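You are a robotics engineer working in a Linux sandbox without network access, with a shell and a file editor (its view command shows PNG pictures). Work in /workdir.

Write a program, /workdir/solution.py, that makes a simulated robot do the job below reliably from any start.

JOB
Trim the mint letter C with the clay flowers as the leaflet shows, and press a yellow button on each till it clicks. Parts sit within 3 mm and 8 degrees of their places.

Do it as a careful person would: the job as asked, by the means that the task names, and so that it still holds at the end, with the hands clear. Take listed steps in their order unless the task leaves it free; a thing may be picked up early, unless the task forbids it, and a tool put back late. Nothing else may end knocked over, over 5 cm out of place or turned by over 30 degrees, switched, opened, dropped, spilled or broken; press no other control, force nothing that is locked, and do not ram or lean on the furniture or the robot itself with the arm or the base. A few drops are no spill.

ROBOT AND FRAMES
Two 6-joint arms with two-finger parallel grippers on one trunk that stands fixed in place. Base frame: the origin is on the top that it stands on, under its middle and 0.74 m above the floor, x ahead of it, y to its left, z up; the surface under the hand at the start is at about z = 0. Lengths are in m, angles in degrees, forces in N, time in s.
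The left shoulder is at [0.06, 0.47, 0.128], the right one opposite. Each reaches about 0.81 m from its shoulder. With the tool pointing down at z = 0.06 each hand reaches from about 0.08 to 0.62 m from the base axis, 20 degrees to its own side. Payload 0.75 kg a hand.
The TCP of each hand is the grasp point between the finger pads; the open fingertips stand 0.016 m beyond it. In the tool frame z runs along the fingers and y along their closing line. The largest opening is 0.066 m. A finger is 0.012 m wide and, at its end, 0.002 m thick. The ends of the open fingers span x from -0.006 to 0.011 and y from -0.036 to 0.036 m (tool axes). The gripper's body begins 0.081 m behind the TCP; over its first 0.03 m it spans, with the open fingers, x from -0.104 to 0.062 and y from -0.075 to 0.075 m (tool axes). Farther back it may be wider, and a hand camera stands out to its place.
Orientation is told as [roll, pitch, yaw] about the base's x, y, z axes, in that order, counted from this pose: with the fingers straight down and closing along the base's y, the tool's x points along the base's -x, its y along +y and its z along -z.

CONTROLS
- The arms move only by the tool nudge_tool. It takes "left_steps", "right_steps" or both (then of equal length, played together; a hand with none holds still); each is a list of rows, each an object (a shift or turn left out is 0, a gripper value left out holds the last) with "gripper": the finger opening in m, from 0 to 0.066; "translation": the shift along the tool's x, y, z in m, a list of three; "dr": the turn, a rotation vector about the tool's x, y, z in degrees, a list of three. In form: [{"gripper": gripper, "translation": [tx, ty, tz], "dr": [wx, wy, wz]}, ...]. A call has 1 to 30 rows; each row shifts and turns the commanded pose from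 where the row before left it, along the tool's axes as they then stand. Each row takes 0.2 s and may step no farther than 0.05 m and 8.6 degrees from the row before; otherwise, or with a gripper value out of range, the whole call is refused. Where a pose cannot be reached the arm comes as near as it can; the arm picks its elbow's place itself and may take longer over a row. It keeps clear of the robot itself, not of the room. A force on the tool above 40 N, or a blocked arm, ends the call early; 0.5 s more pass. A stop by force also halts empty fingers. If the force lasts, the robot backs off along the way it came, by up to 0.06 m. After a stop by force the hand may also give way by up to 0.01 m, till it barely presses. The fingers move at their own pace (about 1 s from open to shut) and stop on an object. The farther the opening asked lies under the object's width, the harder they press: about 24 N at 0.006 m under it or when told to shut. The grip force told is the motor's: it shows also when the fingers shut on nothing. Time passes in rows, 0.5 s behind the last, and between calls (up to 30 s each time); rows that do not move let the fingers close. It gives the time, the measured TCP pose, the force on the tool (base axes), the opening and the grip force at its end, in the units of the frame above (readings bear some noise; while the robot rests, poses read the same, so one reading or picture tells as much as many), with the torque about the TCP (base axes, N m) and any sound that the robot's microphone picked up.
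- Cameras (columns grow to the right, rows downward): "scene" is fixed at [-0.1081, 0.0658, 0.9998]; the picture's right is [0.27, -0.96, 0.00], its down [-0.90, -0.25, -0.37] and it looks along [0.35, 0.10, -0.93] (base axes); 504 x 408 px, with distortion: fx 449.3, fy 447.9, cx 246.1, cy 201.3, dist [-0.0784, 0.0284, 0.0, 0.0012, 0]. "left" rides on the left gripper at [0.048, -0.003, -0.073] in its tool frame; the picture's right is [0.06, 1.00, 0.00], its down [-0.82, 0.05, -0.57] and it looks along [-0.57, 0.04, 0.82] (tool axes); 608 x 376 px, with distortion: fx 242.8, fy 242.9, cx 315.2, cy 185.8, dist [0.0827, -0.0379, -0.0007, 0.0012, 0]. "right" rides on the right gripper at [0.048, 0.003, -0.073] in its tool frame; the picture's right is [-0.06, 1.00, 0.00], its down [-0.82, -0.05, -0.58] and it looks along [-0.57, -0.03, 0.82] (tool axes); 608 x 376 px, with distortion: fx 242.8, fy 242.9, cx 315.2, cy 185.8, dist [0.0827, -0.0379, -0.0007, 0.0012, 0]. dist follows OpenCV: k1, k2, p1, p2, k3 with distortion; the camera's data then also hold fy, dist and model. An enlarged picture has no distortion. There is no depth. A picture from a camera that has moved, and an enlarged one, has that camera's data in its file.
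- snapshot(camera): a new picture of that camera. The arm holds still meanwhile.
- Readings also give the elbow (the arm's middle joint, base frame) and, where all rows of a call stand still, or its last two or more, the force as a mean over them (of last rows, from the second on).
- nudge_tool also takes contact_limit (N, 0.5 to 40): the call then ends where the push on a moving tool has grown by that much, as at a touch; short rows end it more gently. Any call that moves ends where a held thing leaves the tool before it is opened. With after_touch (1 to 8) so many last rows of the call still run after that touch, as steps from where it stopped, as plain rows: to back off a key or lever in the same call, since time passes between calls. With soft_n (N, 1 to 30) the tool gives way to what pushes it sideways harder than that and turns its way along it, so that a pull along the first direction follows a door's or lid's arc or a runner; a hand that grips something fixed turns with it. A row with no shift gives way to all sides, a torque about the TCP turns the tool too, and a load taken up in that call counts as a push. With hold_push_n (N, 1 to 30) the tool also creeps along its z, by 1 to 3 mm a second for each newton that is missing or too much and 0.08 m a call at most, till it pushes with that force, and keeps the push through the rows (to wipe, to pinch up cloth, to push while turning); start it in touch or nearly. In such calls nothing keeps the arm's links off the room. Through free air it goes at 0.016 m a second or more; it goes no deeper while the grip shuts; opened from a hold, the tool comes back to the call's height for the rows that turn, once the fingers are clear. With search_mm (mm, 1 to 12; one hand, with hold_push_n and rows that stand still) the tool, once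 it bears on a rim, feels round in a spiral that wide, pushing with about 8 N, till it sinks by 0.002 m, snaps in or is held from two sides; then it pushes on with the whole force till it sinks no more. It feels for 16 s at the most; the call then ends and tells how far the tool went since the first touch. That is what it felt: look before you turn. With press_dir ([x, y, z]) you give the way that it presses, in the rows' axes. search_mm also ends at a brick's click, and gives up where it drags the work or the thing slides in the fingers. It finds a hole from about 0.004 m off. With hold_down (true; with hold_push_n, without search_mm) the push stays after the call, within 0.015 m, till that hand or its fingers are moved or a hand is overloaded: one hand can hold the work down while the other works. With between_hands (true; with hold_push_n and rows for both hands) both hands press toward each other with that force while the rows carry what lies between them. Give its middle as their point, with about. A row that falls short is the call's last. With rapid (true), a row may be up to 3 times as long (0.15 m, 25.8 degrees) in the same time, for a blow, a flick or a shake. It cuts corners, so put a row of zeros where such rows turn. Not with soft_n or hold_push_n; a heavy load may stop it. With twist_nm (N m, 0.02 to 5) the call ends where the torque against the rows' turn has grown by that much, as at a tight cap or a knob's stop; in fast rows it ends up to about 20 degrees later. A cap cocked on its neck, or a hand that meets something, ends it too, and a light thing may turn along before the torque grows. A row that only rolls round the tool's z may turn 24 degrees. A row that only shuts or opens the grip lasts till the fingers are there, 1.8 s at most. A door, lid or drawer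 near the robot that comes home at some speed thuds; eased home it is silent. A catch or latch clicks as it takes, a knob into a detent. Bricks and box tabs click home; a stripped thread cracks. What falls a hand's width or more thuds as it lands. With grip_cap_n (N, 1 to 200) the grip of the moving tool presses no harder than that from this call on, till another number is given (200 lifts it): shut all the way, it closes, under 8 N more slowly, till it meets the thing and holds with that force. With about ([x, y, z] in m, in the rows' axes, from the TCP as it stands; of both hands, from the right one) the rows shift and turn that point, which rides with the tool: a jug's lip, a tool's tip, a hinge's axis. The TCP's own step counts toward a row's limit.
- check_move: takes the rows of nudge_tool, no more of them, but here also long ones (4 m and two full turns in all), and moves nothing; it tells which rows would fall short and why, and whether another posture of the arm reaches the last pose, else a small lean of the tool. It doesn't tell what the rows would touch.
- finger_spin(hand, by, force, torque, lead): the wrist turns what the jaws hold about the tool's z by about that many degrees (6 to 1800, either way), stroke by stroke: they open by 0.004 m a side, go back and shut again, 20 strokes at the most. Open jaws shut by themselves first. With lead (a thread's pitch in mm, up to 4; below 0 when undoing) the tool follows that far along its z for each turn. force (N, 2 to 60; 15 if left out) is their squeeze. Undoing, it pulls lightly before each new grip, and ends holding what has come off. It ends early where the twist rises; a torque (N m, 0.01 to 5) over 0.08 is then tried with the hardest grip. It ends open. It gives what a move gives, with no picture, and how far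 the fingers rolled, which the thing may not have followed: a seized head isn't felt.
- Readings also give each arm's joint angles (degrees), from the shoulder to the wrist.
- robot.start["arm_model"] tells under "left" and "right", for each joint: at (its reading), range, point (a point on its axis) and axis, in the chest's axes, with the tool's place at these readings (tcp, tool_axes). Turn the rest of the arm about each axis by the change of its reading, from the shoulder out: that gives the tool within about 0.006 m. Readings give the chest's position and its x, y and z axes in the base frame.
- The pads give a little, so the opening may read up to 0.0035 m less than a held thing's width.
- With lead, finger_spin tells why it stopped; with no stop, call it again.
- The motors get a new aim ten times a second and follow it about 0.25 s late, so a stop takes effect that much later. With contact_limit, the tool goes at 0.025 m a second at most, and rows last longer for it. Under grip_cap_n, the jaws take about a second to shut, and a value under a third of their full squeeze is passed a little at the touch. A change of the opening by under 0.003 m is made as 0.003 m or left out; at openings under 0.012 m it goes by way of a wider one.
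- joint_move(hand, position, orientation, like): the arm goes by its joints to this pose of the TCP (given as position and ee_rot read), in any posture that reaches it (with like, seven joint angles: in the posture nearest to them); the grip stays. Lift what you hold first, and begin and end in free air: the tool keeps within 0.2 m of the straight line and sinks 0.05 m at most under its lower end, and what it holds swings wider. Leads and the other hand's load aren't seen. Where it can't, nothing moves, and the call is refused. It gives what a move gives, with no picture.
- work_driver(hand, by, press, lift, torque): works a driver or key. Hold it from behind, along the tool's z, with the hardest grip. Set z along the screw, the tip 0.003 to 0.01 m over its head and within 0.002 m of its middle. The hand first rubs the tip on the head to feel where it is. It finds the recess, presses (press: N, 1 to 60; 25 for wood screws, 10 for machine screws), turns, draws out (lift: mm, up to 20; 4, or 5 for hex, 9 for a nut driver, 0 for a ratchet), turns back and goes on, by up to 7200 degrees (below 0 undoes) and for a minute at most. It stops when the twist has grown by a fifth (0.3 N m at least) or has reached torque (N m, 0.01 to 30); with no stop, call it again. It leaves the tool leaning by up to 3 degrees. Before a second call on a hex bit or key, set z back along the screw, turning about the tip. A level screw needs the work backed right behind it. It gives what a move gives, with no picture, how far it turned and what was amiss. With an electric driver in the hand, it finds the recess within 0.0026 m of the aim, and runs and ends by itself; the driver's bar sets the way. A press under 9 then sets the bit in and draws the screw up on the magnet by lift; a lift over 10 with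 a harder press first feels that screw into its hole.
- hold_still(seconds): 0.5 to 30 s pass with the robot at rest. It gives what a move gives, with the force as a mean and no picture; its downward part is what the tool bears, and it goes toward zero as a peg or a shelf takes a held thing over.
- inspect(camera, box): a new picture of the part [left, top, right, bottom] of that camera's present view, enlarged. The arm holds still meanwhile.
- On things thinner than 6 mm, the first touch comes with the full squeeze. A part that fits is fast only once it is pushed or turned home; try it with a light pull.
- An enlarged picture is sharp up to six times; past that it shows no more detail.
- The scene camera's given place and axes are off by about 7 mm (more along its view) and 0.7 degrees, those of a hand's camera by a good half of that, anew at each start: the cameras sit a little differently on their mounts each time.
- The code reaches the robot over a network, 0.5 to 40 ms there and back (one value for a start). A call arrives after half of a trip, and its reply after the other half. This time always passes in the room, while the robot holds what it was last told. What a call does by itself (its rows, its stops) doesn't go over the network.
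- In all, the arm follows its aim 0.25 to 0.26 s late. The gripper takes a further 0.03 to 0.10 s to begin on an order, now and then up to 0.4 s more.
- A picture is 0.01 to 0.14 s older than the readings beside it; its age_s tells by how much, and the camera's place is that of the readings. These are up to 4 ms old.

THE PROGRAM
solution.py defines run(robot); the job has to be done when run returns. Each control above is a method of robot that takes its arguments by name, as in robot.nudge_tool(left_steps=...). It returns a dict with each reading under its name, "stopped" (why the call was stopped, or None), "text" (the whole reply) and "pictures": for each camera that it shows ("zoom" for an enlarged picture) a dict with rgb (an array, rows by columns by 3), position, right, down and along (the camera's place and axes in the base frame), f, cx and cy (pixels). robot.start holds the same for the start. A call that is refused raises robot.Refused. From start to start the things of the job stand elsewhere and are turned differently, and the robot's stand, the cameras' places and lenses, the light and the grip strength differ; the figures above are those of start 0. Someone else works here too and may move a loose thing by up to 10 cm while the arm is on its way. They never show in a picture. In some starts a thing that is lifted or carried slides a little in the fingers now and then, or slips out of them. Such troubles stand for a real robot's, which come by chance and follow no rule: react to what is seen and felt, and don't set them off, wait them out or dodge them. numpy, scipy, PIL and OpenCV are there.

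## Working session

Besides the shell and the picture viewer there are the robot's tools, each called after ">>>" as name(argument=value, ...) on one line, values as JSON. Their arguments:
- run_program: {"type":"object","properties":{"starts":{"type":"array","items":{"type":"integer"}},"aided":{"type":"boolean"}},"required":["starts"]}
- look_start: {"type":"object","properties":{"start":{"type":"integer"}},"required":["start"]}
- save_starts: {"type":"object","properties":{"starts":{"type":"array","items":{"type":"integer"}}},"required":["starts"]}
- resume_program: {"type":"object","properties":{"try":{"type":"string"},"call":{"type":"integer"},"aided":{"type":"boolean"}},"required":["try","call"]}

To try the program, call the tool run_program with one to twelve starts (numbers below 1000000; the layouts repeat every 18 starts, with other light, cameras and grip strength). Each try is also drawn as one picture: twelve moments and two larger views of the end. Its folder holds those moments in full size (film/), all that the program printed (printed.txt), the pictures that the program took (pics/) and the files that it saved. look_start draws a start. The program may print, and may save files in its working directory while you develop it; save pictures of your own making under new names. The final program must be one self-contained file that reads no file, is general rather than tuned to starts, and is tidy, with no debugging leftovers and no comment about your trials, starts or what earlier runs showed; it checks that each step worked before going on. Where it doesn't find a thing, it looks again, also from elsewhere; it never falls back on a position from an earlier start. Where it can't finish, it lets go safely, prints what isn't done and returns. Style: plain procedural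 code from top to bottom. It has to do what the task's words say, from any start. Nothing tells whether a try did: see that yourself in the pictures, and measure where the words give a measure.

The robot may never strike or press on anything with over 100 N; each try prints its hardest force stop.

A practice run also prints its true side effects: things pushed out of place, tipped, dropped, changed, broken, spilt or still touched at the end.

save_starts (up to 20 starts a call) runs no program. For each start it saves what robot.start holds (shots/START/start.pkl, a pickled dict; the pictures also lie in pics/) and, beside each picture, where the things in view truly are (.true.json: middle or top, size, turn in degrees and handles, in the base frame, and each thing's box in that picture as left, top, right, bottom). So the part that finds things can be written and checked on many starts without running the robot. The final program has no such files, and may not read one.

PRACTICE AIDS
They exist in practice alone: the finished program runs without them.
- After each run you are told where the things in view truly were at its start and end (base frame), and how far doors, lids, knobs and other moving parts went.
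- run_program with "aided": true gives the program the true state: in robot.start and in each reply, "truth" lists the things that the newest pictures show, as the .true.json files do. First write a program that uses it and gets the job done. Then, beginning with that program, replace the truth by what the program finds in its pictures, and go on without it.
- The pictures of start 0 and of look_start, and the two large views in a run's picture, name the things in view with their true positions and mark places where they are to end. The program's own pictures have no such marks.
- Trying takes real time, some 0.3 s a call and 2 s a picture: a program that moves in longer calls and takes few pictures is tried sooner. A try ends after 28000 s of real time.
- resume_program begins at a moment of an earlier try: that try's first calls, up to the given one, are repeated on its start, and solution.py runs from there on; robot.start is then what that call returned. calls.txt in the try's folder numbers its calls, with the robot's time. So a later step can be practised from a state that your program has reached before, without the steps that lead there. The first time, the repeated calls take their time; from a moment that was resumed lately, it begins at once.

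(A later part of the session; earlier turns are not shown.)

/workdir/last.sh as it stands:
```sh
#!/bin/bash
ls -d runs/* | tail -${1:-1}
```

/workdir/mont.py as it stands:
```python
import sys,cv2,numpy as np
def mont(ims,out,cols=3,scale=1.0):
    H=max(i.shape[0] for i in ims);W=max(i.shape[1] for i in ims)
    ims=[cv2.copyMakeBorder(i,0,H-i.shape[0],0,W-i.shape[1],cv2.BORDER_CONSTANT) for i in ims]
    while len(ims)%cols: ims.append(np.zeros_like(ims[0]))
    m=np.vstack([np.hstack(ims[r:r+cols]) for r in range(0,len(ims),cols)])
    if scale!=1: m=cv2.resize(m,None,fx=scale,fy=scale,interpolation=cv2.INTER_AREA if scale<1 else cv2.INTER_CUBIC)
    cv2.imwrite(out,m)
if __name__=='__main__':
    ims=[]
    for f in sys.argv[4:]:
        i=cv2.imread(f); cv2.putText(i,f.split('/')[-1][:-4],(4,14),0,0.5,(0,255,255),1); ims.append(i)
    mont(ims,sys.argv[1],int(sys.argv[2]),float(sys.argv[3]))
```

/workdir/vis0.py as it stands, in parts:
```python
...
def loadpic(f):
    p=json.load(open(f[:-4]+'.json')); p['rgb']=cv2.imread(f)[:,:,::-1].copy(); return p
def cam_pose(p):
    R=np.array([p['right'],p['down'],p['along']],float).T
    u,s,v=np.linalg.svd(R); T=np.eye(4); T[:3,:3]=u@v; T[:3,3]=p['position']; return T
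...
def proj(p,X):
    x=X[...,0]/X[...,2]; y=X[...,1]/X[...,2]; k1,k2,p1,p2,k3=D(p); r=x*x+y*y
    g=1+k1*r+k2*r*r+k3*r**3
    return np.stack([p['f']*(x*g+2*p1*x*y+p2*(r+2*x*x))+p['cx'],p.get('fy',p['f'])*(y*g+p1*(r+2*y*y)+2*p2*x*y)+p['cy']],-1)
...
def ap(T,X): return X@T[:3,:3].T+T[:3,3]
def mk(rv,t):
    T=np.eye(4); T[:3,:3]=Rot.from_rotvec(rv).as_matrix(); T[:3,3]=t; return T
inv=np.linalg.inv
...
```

>>> run_program(starts=[27,28,29,30,31,32,33,34,35], aided=true)

```text
start 27: the program crashed; ended at 7 s after 5 calls; force stops 0; side effects: none; picture: runs/008_start27/film.png
truly, at the start (base frame, m): pegged cee letter middle [0.285, -0.106, 0.024], turned -75.0 degrees; large clay flower middle [0.286, -0.329, 0.005], turned 70.0 degrees; small clay flower middle [0.372, 0.126, 0.005], turned -124.0 degrees; large clay flower middle [0.098, 0.131, 0.005], turned 142.0 degrees; small clay flower middle [0.087, -0.104, 0.005], turned 178.0 degrees; large clay flower middle [0.079, -0.217, 0.005], turned 104.0 degrees; small clay flower middle [0.11, 0.309, 0.005], turned 101.0 degrees; flower button middle [0.21, 0.021, 0.007], turned -90.0 degrees; flower button middle [0.202, 0.156, 0.007], turned -134.0 degrees; flower button middle [0.165, -0.236, 0.007], turned 97.0 degrees; flower button middle [-0.032, -0.214, 0.007], turned 111.0 degrees; flower button middle [0.12, -0.352, 0.007], turned -4.0 degrees; flower button middle [0.381, 0.017, 0.007], turned 50.0 degrees; leaflet middle [0.534, 0.004, 0.133], turned -93.0 degrees
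truly, at the end (base frame, m): pegged cee letter middle [0.285, -0.106, 0.024], turned -75.0 degrees; large clay flower middle [0.286, -0.329, 0.005], turned 70.0 degrees; small clay flower middle [0.372, 0.126, 0.005], turned -124.0 degrees; large clay flower middle [0.098, 0.131, 0.005], turned 142.0 degrees; small clay flower middle [0.087, -0.104, 0.005], turned 178.0 degrees; large clay flower middle [0.079, -0.217, 0.005], turned 104.0 degrees; small clay flower middle [0.11, 0.309, 0.005], turned 101.0 degrees; flower button middle [0.21, 0.021, 0.007], turned -90.0 degrees; flower button middle [0.202, 0.156, 0.007], turned -134.0 degrees; flower button middle [0.165, -0.236, 0.007], turned 97.0 degrees; flower button middle [-0.032, -0.214, 0.007], turned 111.0 degrees; flower button middle [0.12, -0.352, 0.007], turned -4.0 degrees; flower button middle [0.381, 0.017, 0.007], turned 50.0 degrees
Traceback (most recent call last):
  File "solution.py", line 193, in run
    b=[t for t in r['truth'] if t['name']=='leaflet'][0]['box']
      ~~~~~~~~~~~~~~~~~~~~~~~~~~~~~~~~~~~~~~~~~~~~~~~^^^
IndexError: list index out of range

start 28: the program crashed; ended at 7 s after 5 calls; force stops 0; side effects: none; picture: runs/008_start28/film.png
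truly, at the start (base frame, m): pegged cee letter middle [0.28, -0.009, 0.024], turned 120.0 degrees; large clay flower middle [0.283, -0.391, 0.005], turned 92.0 degrees; small clay flower middle [0.152, 0.173, 0.005], turned 41.0 degrees; large clay flower middle [0.373, 0.183, 0.005], turned 18.0 degrees; small clay flower middle [0.49, -0.263, 0.005], turned 126.0 degrees; large clay flower middle [0.137, -0.226, 0.005], turned -147.0 degrees; small clay flower middle [0.245, 0.199, 0.005], turned 105.0 degrees; flower button middle [0.228, 0.137, 0.007], turned 21.0 degrees; flower button middle [0.305, 0.167, 0.007], turned 119.0 degrees; flower button middle [0.073, 0.07, 0.007], turned 121.0 degrees; flower button middle [0.064, -0.276, 0.007], turned -46.0 degrees; flower button middle [0.074, -0.061, 0.007], turned -21.0 degrees; flower button middle [0.069, -0.215, 0.007], turned -165.0 degrees; leaflet middle [0.552, 0.022, 0.133], turned -93.0 degrees
truly, at the end (base frame, m): pegged cee letter middle [0.28, -0.009, 0.024], turned 120.0 degrees; large clay flower middle [0.283, -0.391, 0.005], turned 92.0 degrees; small clay flower middle [0.152, 0.173, 0.005], turned 41.0 degrees; large clay flower middle [0.373, 0.183, 0.005], turned 18.0 degrees; small clay flower middle [0.49, -0.263, 0.005], turned 126.0 degrees; large clay flower middle [0.137, -0.226, 0.005], turned -147.0 degrees; small clay flower middle [0.245, 0.199, 0.005], turned 105.0 degrees; flower button middle [0.228, 0.137, 0.007], turned 21.0 degrees; flower button middle [0.305, 0.167, 0.007], turned 119.0 degrees; flower button middle [0.073, 0.07, 0.007], turned 121.0 degrees; flower button middle [0.064, -0.276, 0.007], turned -46.0 degrees; flower button middle [0.074,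 -0.061, 0.007], turned -21.0 degrees; flower button middle [0.069, -0.215, 0.007], turned -165.0 degrees
Traceback (most recent call last):
  File "solution.py", line 193, in run
    b=[t for t in r['truth'] if t['name']=='leaflet'][0]['box']
      ~~~~~~~~~~~~~~~~~~~~~~~~~~~~~~~~~~~~~~~~~~~~~~~^^^
IndexError: list index out of range

start 29: the program crashed; ended at 6 s after 5 calls; force stops 0; side effects: none; picture: runs/008_start29/film.png
truly, at the start (base frame, m): pegged cee letter middle [0.365, -0.171, 0.024], turned 5.0 degrees; large clay flower middle [0.247, -0.349, 0.005], turned 87.0 degrees; small clay flower middle [0.322, 0.042, 0.005], turned -87.0 degrees; large clay flower middle [0.335, -0.025, 0.005], turned -88.0 degrees; small clay flower middle [0.331, -0.338, 0.005], turned 95.0 degrees; large clay flower middle [0.419, -0.422, 0.005], turned 22.0 degrees; small clay flower middle [0.321, 0.138, 0.005], turned 150.0 degrees; flower button middle [0.208, 0.059, 0.007], turned -68.0 degrees; flower button middle [0.25, -0.149, 0.007], turned 161.0 degrees; flower button middle [0.367, 0.268, 0.007], turned -179.0 degrees; flower button middle [0.217, -0.29, 0.007], turned 74.0 degrees; flower button middle [0.187, -0.076, 0.007], turned -8.0 degrees; flower button middle [0.402, -0.03, 0.007], turned -179.0 degrees; leaflet middle [0.571, -0.043, 0.133], turned -90.0 degrees
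truly, at the end (base frame, m): pegged cee letter middle [0.365, -0.171, 0.024], turned 5.0 degrees; large clay flower middle [0.247, -0.349, 0.005], turned 87.0 degrees; small clay flower middle [0.322, 0.042, 0.005], turned -87.0 degrees; large clay flower middle [0.335, -0.025, 0.005], turned -88.0 degrees; small clay flower middle [0.331, -0.338, 0.005], turned 95.0 degrees; large clay flower middle [0.419, -0.422, 0.005], turned 22.0 degrees; small clay flower middle [0.321, 0.138, 0.005], turned 150.0 degrees; flower button middle [0.208, 0.059, 0.007], turned -68.0 degrees; flower button middle [0.25, -0.149, 0.007], turned 161.0 degrees; flower button middle [0.367, 0.268, 0.007], turned -179.0 degrees; flower button middle [0.217, -0.29, 0.007], turned 74.0 degrees; flower button middle [0.187, -0.076, 0.007], turned -8.0 degrees; flower button middle [0.402, -0.03, 0.007], turned -179.0 degrees
Traceback (most recent call last):
  File "solution.py", line 193, in run
    b=[t for t in r['truth'] if t['name']=='leaflet'][0]['box']
      ~~~~~~~~~~~~~~~~~~~~~~~~~~~~~~~~~~~~~~~~~~~~~~~^^^
IndexError: list index out of range

start 30: the program crashed; ended at 7 s after 5 calls; force stops 0; side effects: none; picture: runs/008_start30/film.png
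truly, at the start (base frame, m): pegged cee letter middle [0.309, -0.029, 0.024], turned 15.0 degrees; large clay flower middle [0.273, -0.248, 0.005], turned 6.0 degrees; small clay flower middle [0.159, 0.255, 0.005], turned 4.0 degrees; large clay flower middle [0.305, 0.311, 0.005], turned 136.0 degrees; small clay flower middle [0.292, -0.316, 0.005], turned 110.0 degrees; large clay flower middle [0.148, -0.157, 0.005], turned -67.0 degrees; small clay flower middle [0.407, 0.233, 0.005], turned -165.0 degrees; flower button middle [0.338, 0.121, 0.007], turned 140.0 degrees; flower button middle [0.126, 0.066, 0.007], turned -72.0 degrees; flower button middle [0.238, 0.122, 0.007], turned 46.0 degrees; flower button middle [0.44, 0.022, 0.007], turned 141.0 degrees; flower button middle [0.408, -0.219, 0.007], turned -127.0 degrees; flower button middle [0.053, -0.151, 0.007], turned 67.0 degrees; leaflet middle [0.583, 0.027, 0.133], turned -92.0 degrees
truly, at the end (base frame, m): pegged cee letter middle [0.309, -0.029, 0.024], turned 15.0 degrees; large clay flower middle [0.273, -0.248, 0.005], turned 6.0 degrees; small clay flower middle [0.159, 0.255, 0.005], turned 4.0 degrees; large clay flower middle [0.305, 0.311, 0.005], turned 136.0 degrees; small clay flower middle [0.292, -0.316, 0.005], turned 110.0 degrees; large clay flower middle [0.148, -0.157, 0.005], turned -67.0 degrees; small clay flower middle [0.407, 0.233, 0.005], turned -165.0 degrees; flower button middle [0.338, 0.121, 0.007], turned 140.0 degrees; flower button middle [0.126, 0.066, 0.007], turned -72.0 degrees; flower button middle [0.238, 0.122, 0.007], turned 46.0 degrees; flower button middle [0.44, 0.022, 0.007], turned 141.0 degrees; flower button middle [0.408, -0.219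, 0.007], turned -127.0 degrees; flower button middle [0.053, -0.151, 0.007], turned 67.0 degrees
Traceback (most recent call last):
  File "solution.py", line 193, in run
    b=[t for t in r['truth'] if t['name']=='leaflet'][0]['box']
      ~~~~~~~~~~~~~~~~~~~~~~~~~~~~~~~~~~~~~~~~~~~~~~~^^^
IndexError: list index out of range

start 31: the program crashed; ended at 7 s after 5 calls; force stops 0; side effects: none; picture: runs/008_start31/film.png
truly, at the start (base frame, m): pegged cee letter middle [0.283, -0.072, 0.024], turned -115.0 degrees; large clay flower middle [0.131, -0.273, 0.005], turned -151.0 degrees; small clay flower middle [0.356, 0.32, 0.005], turned -116.0 degrees; large clay flower middle [0.109, 0.163, 0.005], turned 152.0 degrees; small clay flower middle [0.285, -0.28, 0.005], turned 94.0 degrees; large clay flower middle [0.475, 0.001, 0.005], turned -151.0 degrees; small clay flower middle [0.238, 0.15, 0.005], turned 160.0 degrees; flower button middle [0.493, 0.173, 0.007], turned 20.0 degrees; flower button middle [0.574, 0.204, 0.007], turned 43.0 degrees; flower button middle [0.355, 0.119, 0.007], turned 65.0 degrees; flower button middle [0.506, -0.232, 0.007], turned -88.0 degrees; flower button middle [0.614, -0.304, 0.007], turned 106.0 degrees; flower button middle [0.489, -0.14, 0.007], turned -87.0 degrees; leaflet middle [0.642, -0.044, 0.133], turned -91.0 degrees
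truly, at the end (base frame, m): pegged cee letter middle [0.283, -0.072, 0.024], turned -115.0 degrees; large clay flower middle [0.131, -0.273, 0.005], turned -151.0 degrees; small clay flower middle [0.356, 0.32, 0.005], turned -116.0 degrees; large clay flower middle [0.109, 0.163, 0.005], turned 152.0 degrees; small clay flower middle [0.285, -0.28, 0.005], turned 94.0 degrees; large clay flower middle [0.475, 0.001, 0.005], turned -151.0 degrees; small clay flower middle [0.238, 0.15, 0.005], turned 160.0 degrees; flower button middle [0.493, 0.173, 0.007], turned 20.0 degrees; flower button middle [0.574, 0.204, 0.007], turned 43.0 degrees; flower button middle [0.355, 0.119, 0.007], turned 65.0 degrees; flower button middle [0.506, -0.232, 0.007], turned -88.0 degrees; flower button middle [0.614, -0.304, 0.007], turned 106.0 degrees; flower button middle [0.489, -0.14, 0.007], turned -87.0 degrees
Traceback (most recent call last):
  File "solution.py", line 193, in run
    b=[t for t in r['truth'] if t['name']=='leaflet'][0]['box']
      ~~~~~~~~~~~~~~~~~~~~~~~~~~~~~~~~~~~~~~~~~~~~~~~^^^
IndexError: list index out of range

start 32: the program crashed; ended at 7 s after 5 calls; force stops 0; side effects: none; picture: runs/008_start32/film.png
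truly, at the start (base frame, m): pegged cee letter middle [0.233, 0.039, 0.024], turned -100.0 degrees; large clay flower middle [0.246, -0.133, 0.005], turned -10.0 degrees; small clay flower middle [0.319, 0.202, 0.005], turned -173.0 degrees; large clay flower middle [0.338, 0.293, 0.005], turned -128.0 degrees; small clay flower middle [0.465, -0.207, 0.005], turned -73.0 degrees; large clay flower middle [0.244, -0.225, 0.005], turned -125.0 degrees; small clay flower middle [0.435, 0.082, 0.005], turned -74.0 degrees; flower button middle [0.213, 0.249, 0.007], turned 3.0 degrees; flower button middle [0.122, 0.19, 0.007], turned -81.0 degrees; flower button middle [0.379, 0.013, 0.007], turned 166.0 degrees; flower button middle [0.136, -0.097, 0.007], turned -66.0 degrees; flower button middle [0.312, -0.339, 0.007], turned -175.0 degrees; leaflet middle [0.599, 0.051, 0.133], turned -89.0 degrees
truly, at the end (base frame, m): pegged cee letter middle [0.233, 0.039, 0.024], turned -100.0 degrees; large clay flower middle [0.246, -0.133, 0.005], turned -10.0 degrees; small clay flower middle [0.319, 0.202, 0.005], turned -173.0 degrees; large clay flower middle [0.338, 0.293, 0.005], turned -128.0 degrees; small clay flower middle [0.465, -0.207, 0.005], turned -73.0 degrees; large clay flower middle [0.244, -0.225, 0.005], turned -125.0 degrees; small clay flower middle [0.435, 0.082, 0.005], turned -74.0 degrees; flower button middle [0.227, 0.35, 0.007], turned -84.0 degrees; flower button middle [0.213, 0.249, 0.007], turned 3.0 degrees; flower button middle [0.122, 0.19, 0.007], turned -81.0 degrees; flower button middle [0.379, 0.013, 0.007], turned 166.0 degrees; flower button middle [0.136, -0.097, 0.007], turned -66.0 degrees; flower button middle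 [0.312, -0.339, 0.007], turned -175.0 degrees
Traceback (most recent call last):
  File "solution.py", line 193, in run
    b=[t for t in r['truth'] if t['name']=='leaflet'][0]['box']
      ~~~~~~~~~~~~~~~~~~~~~~~~~~~~~~~~~~~~~~~~~~~~~~~^^^
IndexError: list index out of range

start 33: the program crashed; ended at 6 s after 5 calls; force stops 0; side effects: none; picture: runs/008_start33/film.png
truly, at the start (base frame, m): pegged cee letter middle [0.22, -0.075, 0.024], turned -70.0 degrees; large clay flower middle [0.248, -0.258, 0.005], turned -127.0 degrees; small clay flower middle [0.391, -0.038, 0.005], turned 137.0 degrees; large clay flower middle [0.35, 0.148, 0.005], turned -175.0 degrees; small clay flower middle [0.454, -0.33, 0.005], turned 13.0 degrees; large clay flower middle [0.216, 0.113, 0.005], turned 169.0 degrees; small clay flower middle [0.11, 0.115, 0.005], turned 145.0 degrees; flower button middle [0.33, 0.097, 0.007], turned -87.0 degrees; flower button middle [0.32, 0.213, 0.007], turned 88.0 degrees; flower button middle [0.154, 0.056, 0.007], turned 75.0 degrees; flower button middle [0.32, -0.205, 0.007], turned -86.0 degrees; flower button middle [0.069, -0.204, 0.007], turned -63.0 degrees; flower button middle [0.161, -0.215, 0.007], turned -47.0 degrees; leaflet middle [0.581, 0.042, 0.133], turned -92.0 degrees
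truly, at the end (base frame, m): pegged cee letter middle [0.22, -0.075, 0.024], turned -70.0 degrees; large clay flower middle [0.248, -0.258, 0.005], turned -127.0 degrees; small clay flower middle [0.391, -0.038, 0.005], turned 137.0 degrees; large clay flower middle [0.35, 0.148, 0.005], turned -175.0 degrees; small clay flower middle [0.454, -0.33, 0.005], turned 13.0 degrees; large clay flower middle [0.216, 0.113, 0.005], turned 169.0 degrees; small clay flower middle [0.11, 0.115, 0.005], turned 145.0 degrees; flower button middle [0.33, 0.097, 0.007], turned -87.0 degrees; flower button middle [0.32, 0.213, 0.007], turned 88.0 degrees; flower button middle [0.154, 0.056, 0.007], turned 75.0 degrees; flower button middle [0.32, -0.205, 0.007], turned -86.0 degrees; flower button middle [0.069, -0.204, 0.007], turned -63.0 degrees; flower button middle [0.161, -0.215, 0.007], turned -47.0 degrees
Traceback (most recent call last):
  File "solution.py", line 193, in run
    b=[t for t in r['truth'] if t['name']=='leaflet'][0]['box']
      ~~~~~~~~~~~~~~~~~~~~~~~~~~~~~~~~~~~~~~~~~~~~~~~^^^
IndexError: list index out of range

start 34: the program crashed; ended at 7 s after 5 calls; force stops 0; side effects: none; picture: runs/008_start34/film.png
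truly, at the start (base frame, m): pegged cee letter middle [0.357, 0.055, 0.024], turned 107.0 degrees; large clay flower middle [0.325, -0.227, 0.005], turned 102.0 degrees; small clay flower middle [0.137, -0.105, 0.005], turned -91.0 degrees; large clay flower middle [0.255, 0.213, 0.005], turned -7.0 degrees; small clay flower middle [0.318, -0.082, 0.005], turned 67.0 degrees; large clay flower middle [0.008, -0.125, 0.005], turned 177.0 degrees; small clay flower middle [0.44, 0.294, 0.005], turned 34.0 degrees; flower button middle [0.173, 0.127, 0.007], turned -67.0 degrees; flower button middle [0.121, -0.053, 0.007], turned -170.0 degrees; flower button middle [0.334, 0.204, 0.007], turned 52.0 degrees; flower button middle [0.14, -0.152, 0.007], turned -21.0 degrees; flower button middle [0.22, -0.241, 0.007], turned 2.0 degrees; flower button middle [0.171, -0.282, 0.007], turned 61.0 degrees; leaflet middle [0.59, 0.02, 0.133], turned -90.0 degrees
truly, at the end (base frame, m): pegged cee letter middle [0.357, 0.055, 0.024], turned 107.0 degrees; large clay flower middle [0.325, -0.227, 0.005], turned 102.0 degrees; small clay flower middle [0.137, -0.105, 0.005], turned -91.0 degrees; large clay flower middle [0.255, 0.213, 0.005], turned -7.0 degrees; small clay flower middle [0.318, -0.082, 0.005], turned 67.0 degrees; large clay flower middle [0.008, -0.125, 0.005], turned 177.0 degrees; small clay flower middle [0.44, 0.294, 0.005], turned 34.0 degrees; flower button middle [0.173, 0.127, 0.007], turned -67.0 degrees; flower button middle [0.121, -0.053, 0.007], turned -170.0 degrees; flower button middle [0.334, 0.204, 0.007], turned 52.0 degrees; flower button middle [0.14, -0.152, 0.007], turned -21.0 degrees; flower button middle [0.22, -0.241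, 0.007], turned 2.0 degrees; flower button middle [0.171, -0.282, 0.007], turned 61.0 degrees
Traceback (most recent call last):
  File "solution.py", line 193, in run
    b=[t for t in r['truth'] if t['name']=='leaflet'][0]['box']
      ~~~~~~~~~~~~~~~~~~~~~~~~~~~~~~~~~~~~~~~~~~~~~~~^^^
IndexError: list index out of range

start 35: the program crashed; ended at 7 s after 5 calls; force stops 0; side effects: none; picture: runs/008_start35/film.png
truly, at the start (base frame, m): pegged cee letter middle [0.351, -0.089, 0.024], turned -100.0 degrees; large clay flower middle [0.38, -0.427, 0.005], turned 104.0 degrees; small clay flower middle [0.379, 0.163, 0.005], turned -12.0 degrees; large clay flower middle [0.065, 0.122, 0.005], turned -20.0 degrees; small clay flower middle [0.152, -0.105, 0.005], turned 118.0 degrees; large clay flower middle [0.308, -0.3, 0.005], turned -24.0 degrees; small clay flower middle [0.214, 0.242, 0.005], turned 79.0 degrees; flower button middle [0.181, 0.177, 0.007], turned 61.0 degrees; flower button middle [0.222, 0.056, 0.007], turned 118.0 degrees; flower button middle [0.092, -0.033, 0.007], turned -76.0 degrees; flower button middle [0.218, -0.231, 0.007], turned -70.0 degrees; flower button middle [0.232, -0.31, 0.007], turned 111.0 degrees; flower button middle [0.183, -0.208, 0.007], turned 9.0 degrees; leaflet middle [0.605, -0.138, 0.133], turned -92.0 degrees
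truly, at the end (base frame, m): pegged cee letter middle [0.351, -0.089, 0.024], turned -100.0 degrees; large clay flower middle [0.38, -0.427, 0.005], turned 104.0 degrees; small clay flower middle [0.379, 0.163, 0.005], turned -12.0 degrees; large clay flower middle [0.065, 0.122, 0.005], turned -20.0 degrees; small clay flower middle [0.152, -0.105, 0.005], turned 118.0 degrees; large clay flower middle [0.308, -0.3, 0.005], turned -24.0 degrees; small clay flower middle [0.214, 0.242, 0.005], turned 79.0 degrees; flower button middle [0.181, 0.177, 0.007], turned 61.0 degrees; flower button middle [0.222, 0.056, 0.007], turned 118.0 degrees; flower button middle [0.092, -0.033, 0.007], turned -76.0 degrees; flower button middle [0.218, -0.231, 0.007], turned -70.0 degrees; flower button middle [0.232, -0.31, 0.007], turned 111.0 degrees; flower button middle [0.183, -0.208, 0.007], turned 9.0 degrees
Traceback (most recent call last):
  File "solution.py", line 193, in run
    b=[t for t in r['truth'] if t['name']=='leaflet'][0]['box']
      ~~~~~~~~~~~~~~~~~~~~~~~~~~~~~~~~~~~~~~~~~~~~~~~^^^
IndexError: list index out of range
```

```bash
cd /workdir; python3 mont.py v/a.png 5 0.62 $(for r in $(./last.sh 18); do ls $r/pics/*zoom.png; done);  python3 mont.py v/b.png 5 0.62 $(for r in $(./last.sh 18); do ls $r/pics/*scene.png | tail -1; done); ./last.sh 18 | tr '\n' ' '
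```

```text
runs/007_start18 runs/007_start19 runs/007_start20 runs/007_start21 runs/007_start22 runs/007_start23 runs/007_start24 runs/007_start25 runs/007_start26 runs/008_start27 runs/008_start28 runs/008_start29 runs/008_start30 runs/008_start31 runs/008_start32 runs/008_start33 runs/008_start34 runs/008_start35 ls: cannot access 'runs/007_start18/pics/*zoom.png': No such file or directory
ls: cannot access 'runs/007_start19/pics/*zoom.png': No such file or directory
ls: cannot access 'runs/007_start20/pics/*zoom.png': No such file or directory
ls: cannot access 'runs/007_start21/pics/*zoom.png': No such file or directory
ls: cannot access 'runs/007_start22/pics/*zoom.png': No such file or directory
ls: cannot access 'runs/007_start23/pics/*zoom.png': No such file or directory
ls: cannot access 'runs/007_start24/pics/*zoom.png': No such file or directory
ls: cannot access 'runs/007_start25/pics/*zoom.png': No such file or directory
ls: cannot access 'runs/007_start26/pics/*zoom.png': No such file or directory
ls: cannot access 'runs/008_start27/pics/*zoom.png': No such file or directory
ls: cannot access 'runs/008_start28/pics/*zoom.png': No such file or directory
ls: cannot access 'runs/008_start29/pics/*zoom.png': No such file or directory
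ls: cannot access 'runs/008_start30/pics/*zoom.png': No such file or directory
ls: cannot access 'runs/008_start31/pics/*zoom.png': No such file or directory
ls: cannot access 'runs/008_start32/pics/*zoom.png': No such file or directory
ls: cannot access 'runs/008_start33/pics/*zoom.png': No such file or directory
ls: cannot access 'runs/008_start34/pics/*zoom.png': No such file or directory
ls: cannot access 'runs/008_start35/pics/*zoom.png': No such file or directory
Traceback (most recent call last):
  File "/workdir/mont.py", line 13, in <module>
    mont(ims,sys.argv[1],int(sys.argv[2]),float(sys.argv[3]))
    ~~~~^^^^^^^^^^^^^^^^^^^^^^^^^^^^^^^^^^^^^^^^^^^^^^^^^^^^^
  File "/workdir/mont.py", line 3, in mont
    H=max(i.shape[0] for i in ims);W=max(i.shape[1] for i in ims)
ValueError: max() iterable argument is empty
```

View /workdir/v/a.png

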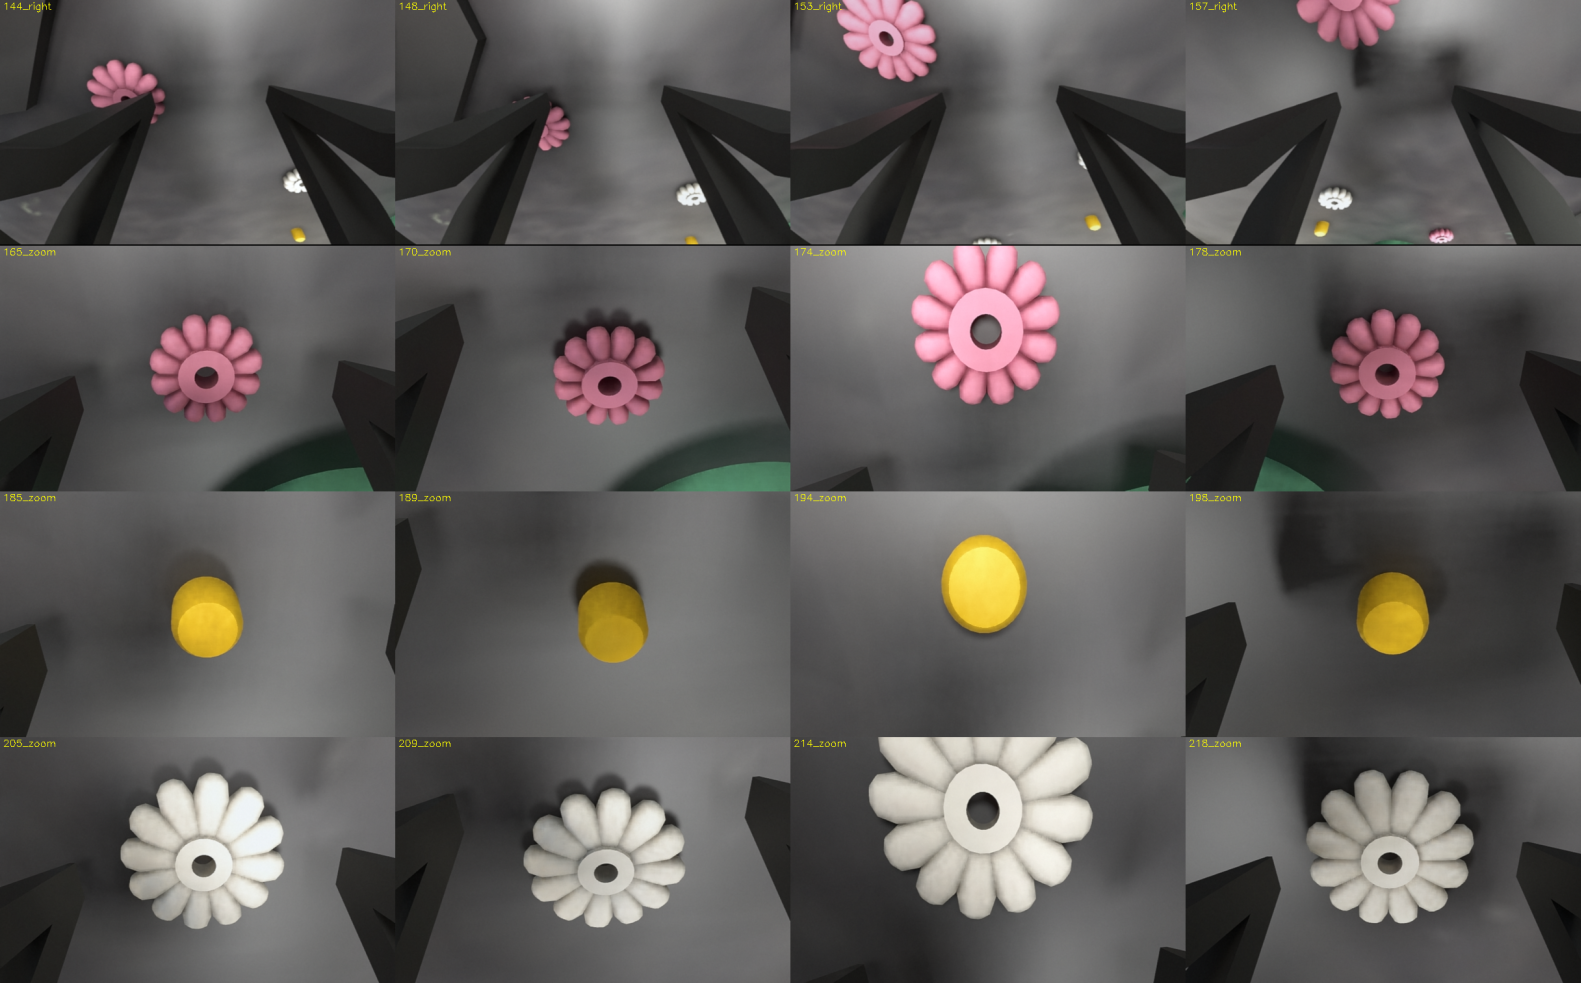

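View /workdir/v/b.png

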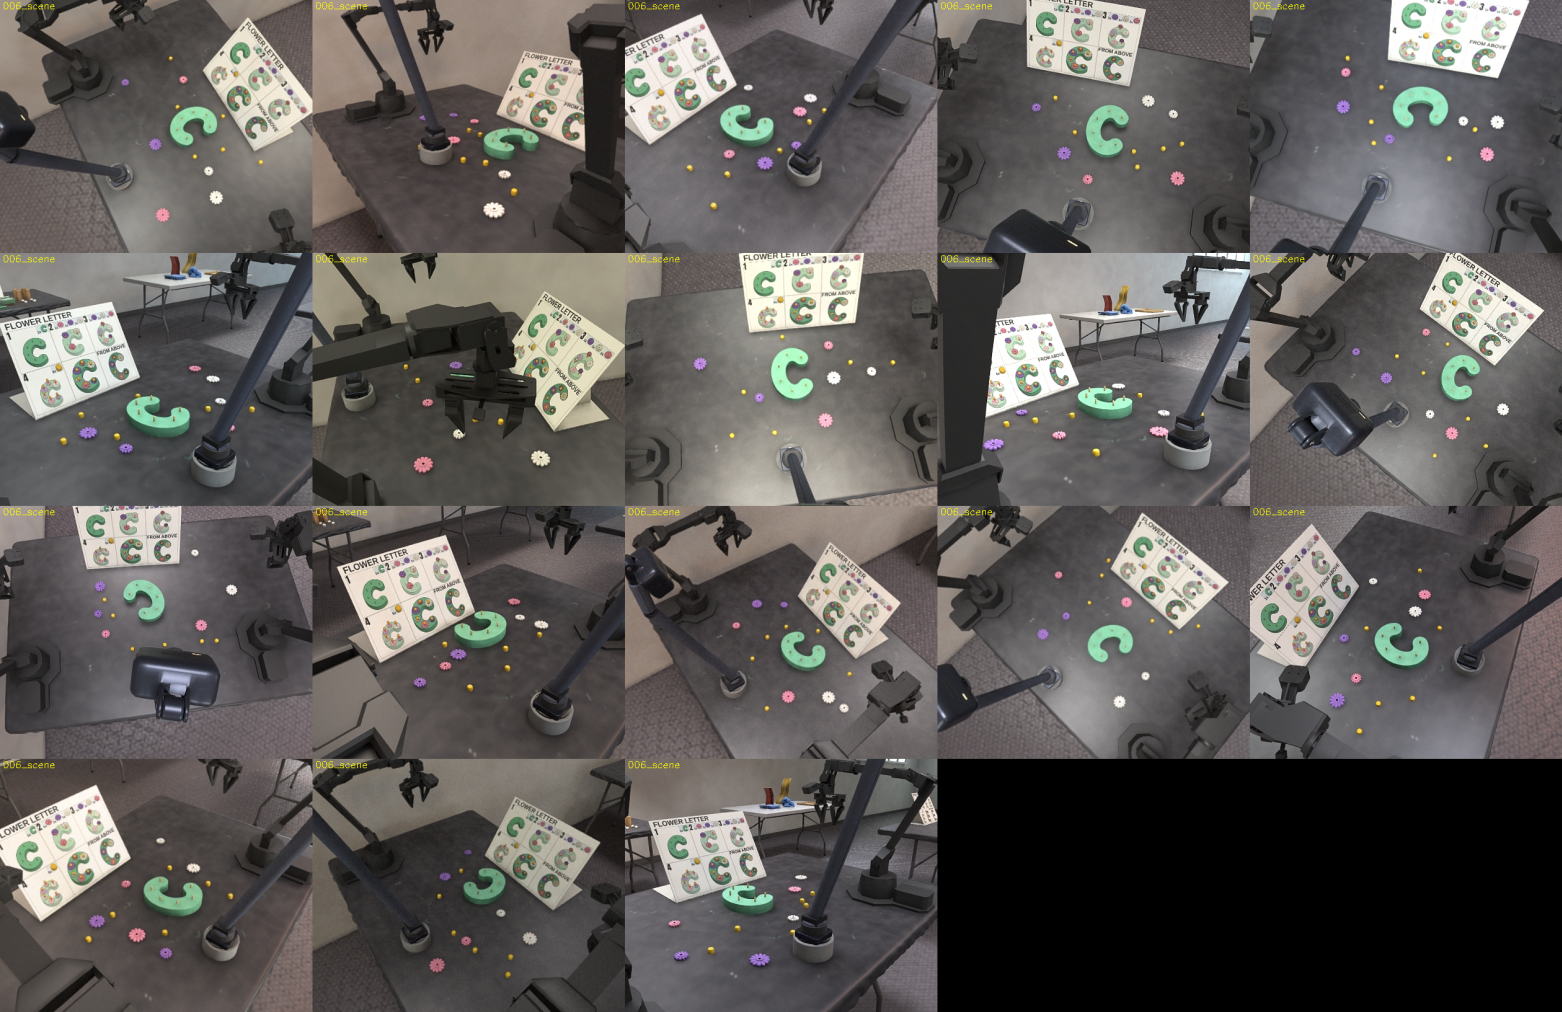

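```bash
cd /workdir; cat > l1.py <<'E'
from vis0 import *; from mont import mont; import glob
ims=[]
for i in range(18):
    t=[t for t in json.load(open(f'shots/{i}/pics/000_scene.true.json'))['things'] if t['name']=='leaflet'][0]
    f=glob.glob(f'runs/00[78]_start{i+18}/pics/006_scene.png')[0]
    if i in (1,): f=f'shots/{i}/pics/000_scene.png'
    p=loadpic(f); T=mk([0,0,np.radians(t['yaw'])],t['centre'][:2]+[0])
    u,v=np.meshgrid(np.linspace(-.02,.24,260),np.linspace(.16,-.02,180)); a=np.radians(27)
    X=np.stack([u,-0.0965+v*np.sin(a),v*np.cos(a)+0.002],-1)
    uv=proj(p,ap(inv(cam_pose(p))@T,X)).astype(np.float32)
    ims.append(cv2.remap(p['rgb'],uv[...,0],uv[...,1],cv2.INTER_CUBIC)[:,:,::-1])
mont(ims,'v/a.png',6,1.0)
a=cv2.imread('runs/006_start6/pics/249_zoom.png')[100:376,170:600]; b=cv2.imread('runs/006_start6/pics/229_zoom.png')[60:244,300:560]
mont([cv2.resize(a,None,fx=2,fy=2,interpolation=cv2.INTER_CUBIC),cv2.resize(b,None,fx=3,fy=3,interpolation=cv2.INTER_CUBIC)],'v/b.png',2,0.9)
E
python3 l1.py
```

```text
(no output)
```

View /workdir/v/a.png

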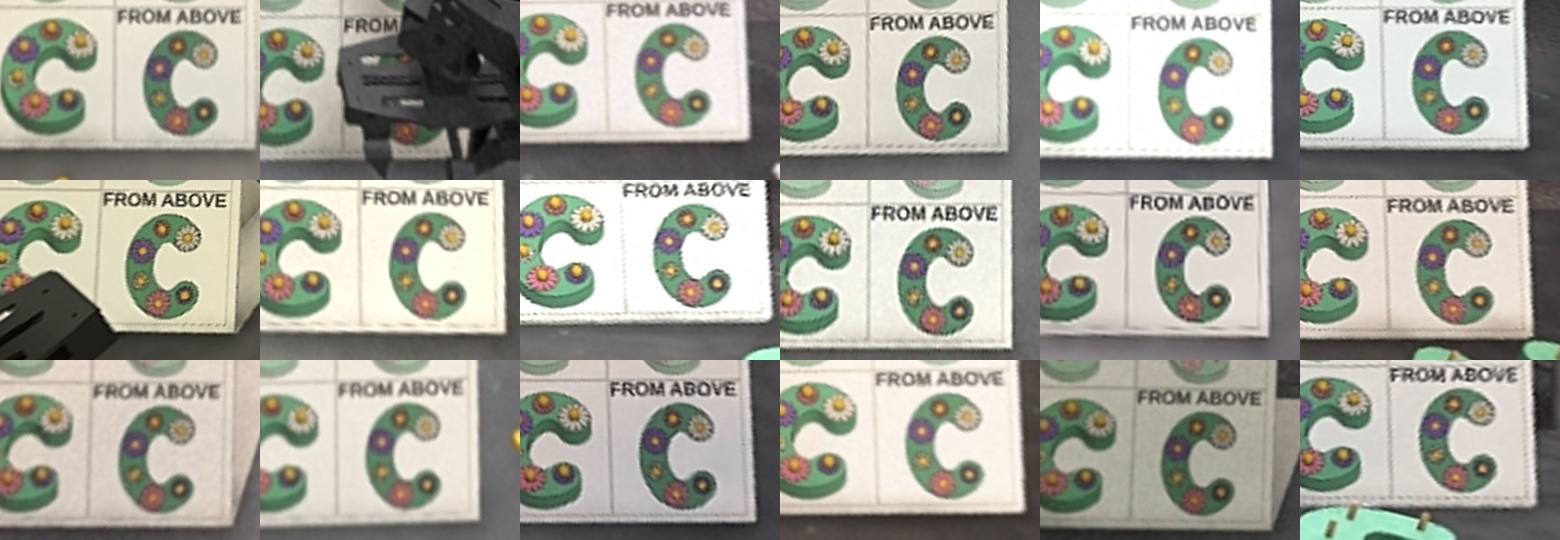

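View /workdir/v/b.png

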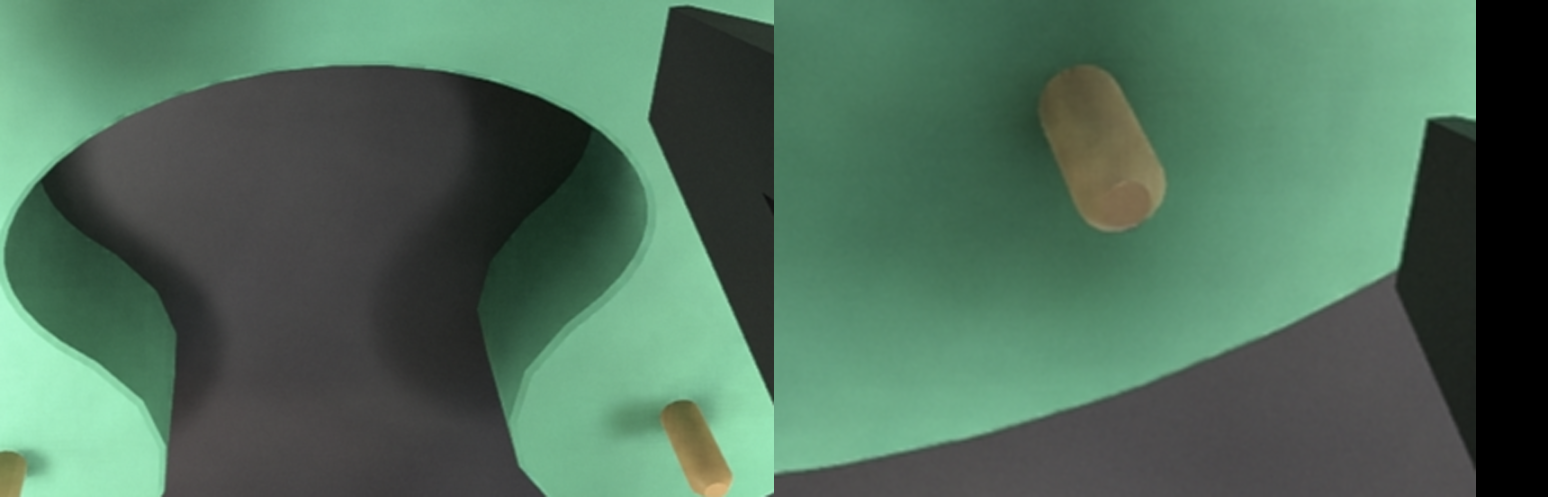

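```bash
cd /workdir; cat > c1.py <<'E'
from vis0 import *; import glob
np.set_printoptions(suppress=True,linewidth=200,precision=2)
out={}
for i in range(18):
  for c in ('left','right'):
    p=loadpic(f'shots/{i}/pics/000_{c}.png'); im=p['rgb'].astype(np.float32)+1
    g=im[(im.max(2)<1.35*im.min(2))&(im.min(2)>40)&(im.max(2)<230)]
    wb=np.median(g/g[:,1:2],0); out.setdefault('wb',[]).append(np.r_[wb,np.percentile(g[:,1],[50])])
    out.setdefault('finger',[]).append(np.r_[0,0,0,im[260:300,170:190].mean()])
    im=im/wb; k=0
    for t in json.load(open(f'shots/{i}/pics/000_{c}.true.json'))['things']:
        n=t['name']
        if 'clay' in n: n='flower'
        if 'box' not in t or n=='leaflet': continue
        x0,y0,x1,y1=t['box']
        if y1>130 or min(x0,y0)<0 and n!='pegged cee letter' or x1>608: continue
        b=im[max(y0,0):y1,max(x0,0):x1].reshape(-1,3)
        if len(b)<20: continue
        s=b.max(1); b=b[s>=np.percentile(s,60)]; m=np.median(b,0)
        if n=='flower': n='pink' if m[0]>1.2*m[1] and m[0]>m[2] else 'purple' if m[2]>1.2*m[1] else 'white'
        out.setdefault(n,[]).append(np.r_[m/m[1],m[1]])
for n,v in out.items(): v=np.array(v); print(n,len(v),v.min(0),np.median(v,0),v.max(0))
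for f,pts in (('runs/006_start6/pics/229_zoom.png',[(420,110),(130,150)]),('runs/006_start6/pics/249_zoom.png',[(196,68),(470,40),(556,346)])):
    im=cv2.imread(f)[:,:,::-1]
    for x,y in pts: print(im[y-2:y+3,x-2:x+3].mean((0,1)))
E
python3 c1.py; python3 mont.py v/a.png 4 0.64 runs/007_start{18,19,22,24}/pics/00[345]_left.png runs/007_start{18,19,22,24}/pics/00[345]_right.png runs/008_start{29,31,34,35}/pics/00[345]_right.png
```

```text
wb 36 [ 0.99  1.    0.93 66.  ] [ 1.04  1.    0.99 80.  ] [  1.14   1.     1.04 103.  ]
finger 36 [ 0.    0.    0.   16.55] [ 0.    0.    0.   46.59] [  0.     0.     0.   219.83]
flower button 40 [  0.89   1.     0.25 149.  ] [  1.1    1.     0.36 212.  ] [  1.22   1.     0.74 254.5 ]
white 10 [  0.92   1.     0.95 189.  ] [  1.     1.     0.96 216.5 ] [  1.01   1.     0.97 253.  ]
pegged cee letter 20 [  0.65   1.     0.8  190.  ] [  0.66   1.     0.81 222.  ] [  0.73   1.     0.9  256.  ]
purple 13 [ 1.26  1.    1.61 94.  ] [  1.29   1.     1.65 126.  ] [  1.31   1.     1.66 141.  ]
pink 8 [  1.38   1.     1.14 126.  ] [  1.51   1.     1.15 144.  ] [  1.56   1.     1.16 169.  ]
[101.08  96.72  67.92]
[111.08 100.96  64.84]
[122.2  105.52  75.72]
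[126.44 112.    72.48]
[119.96 108.56  67.4 ]
```

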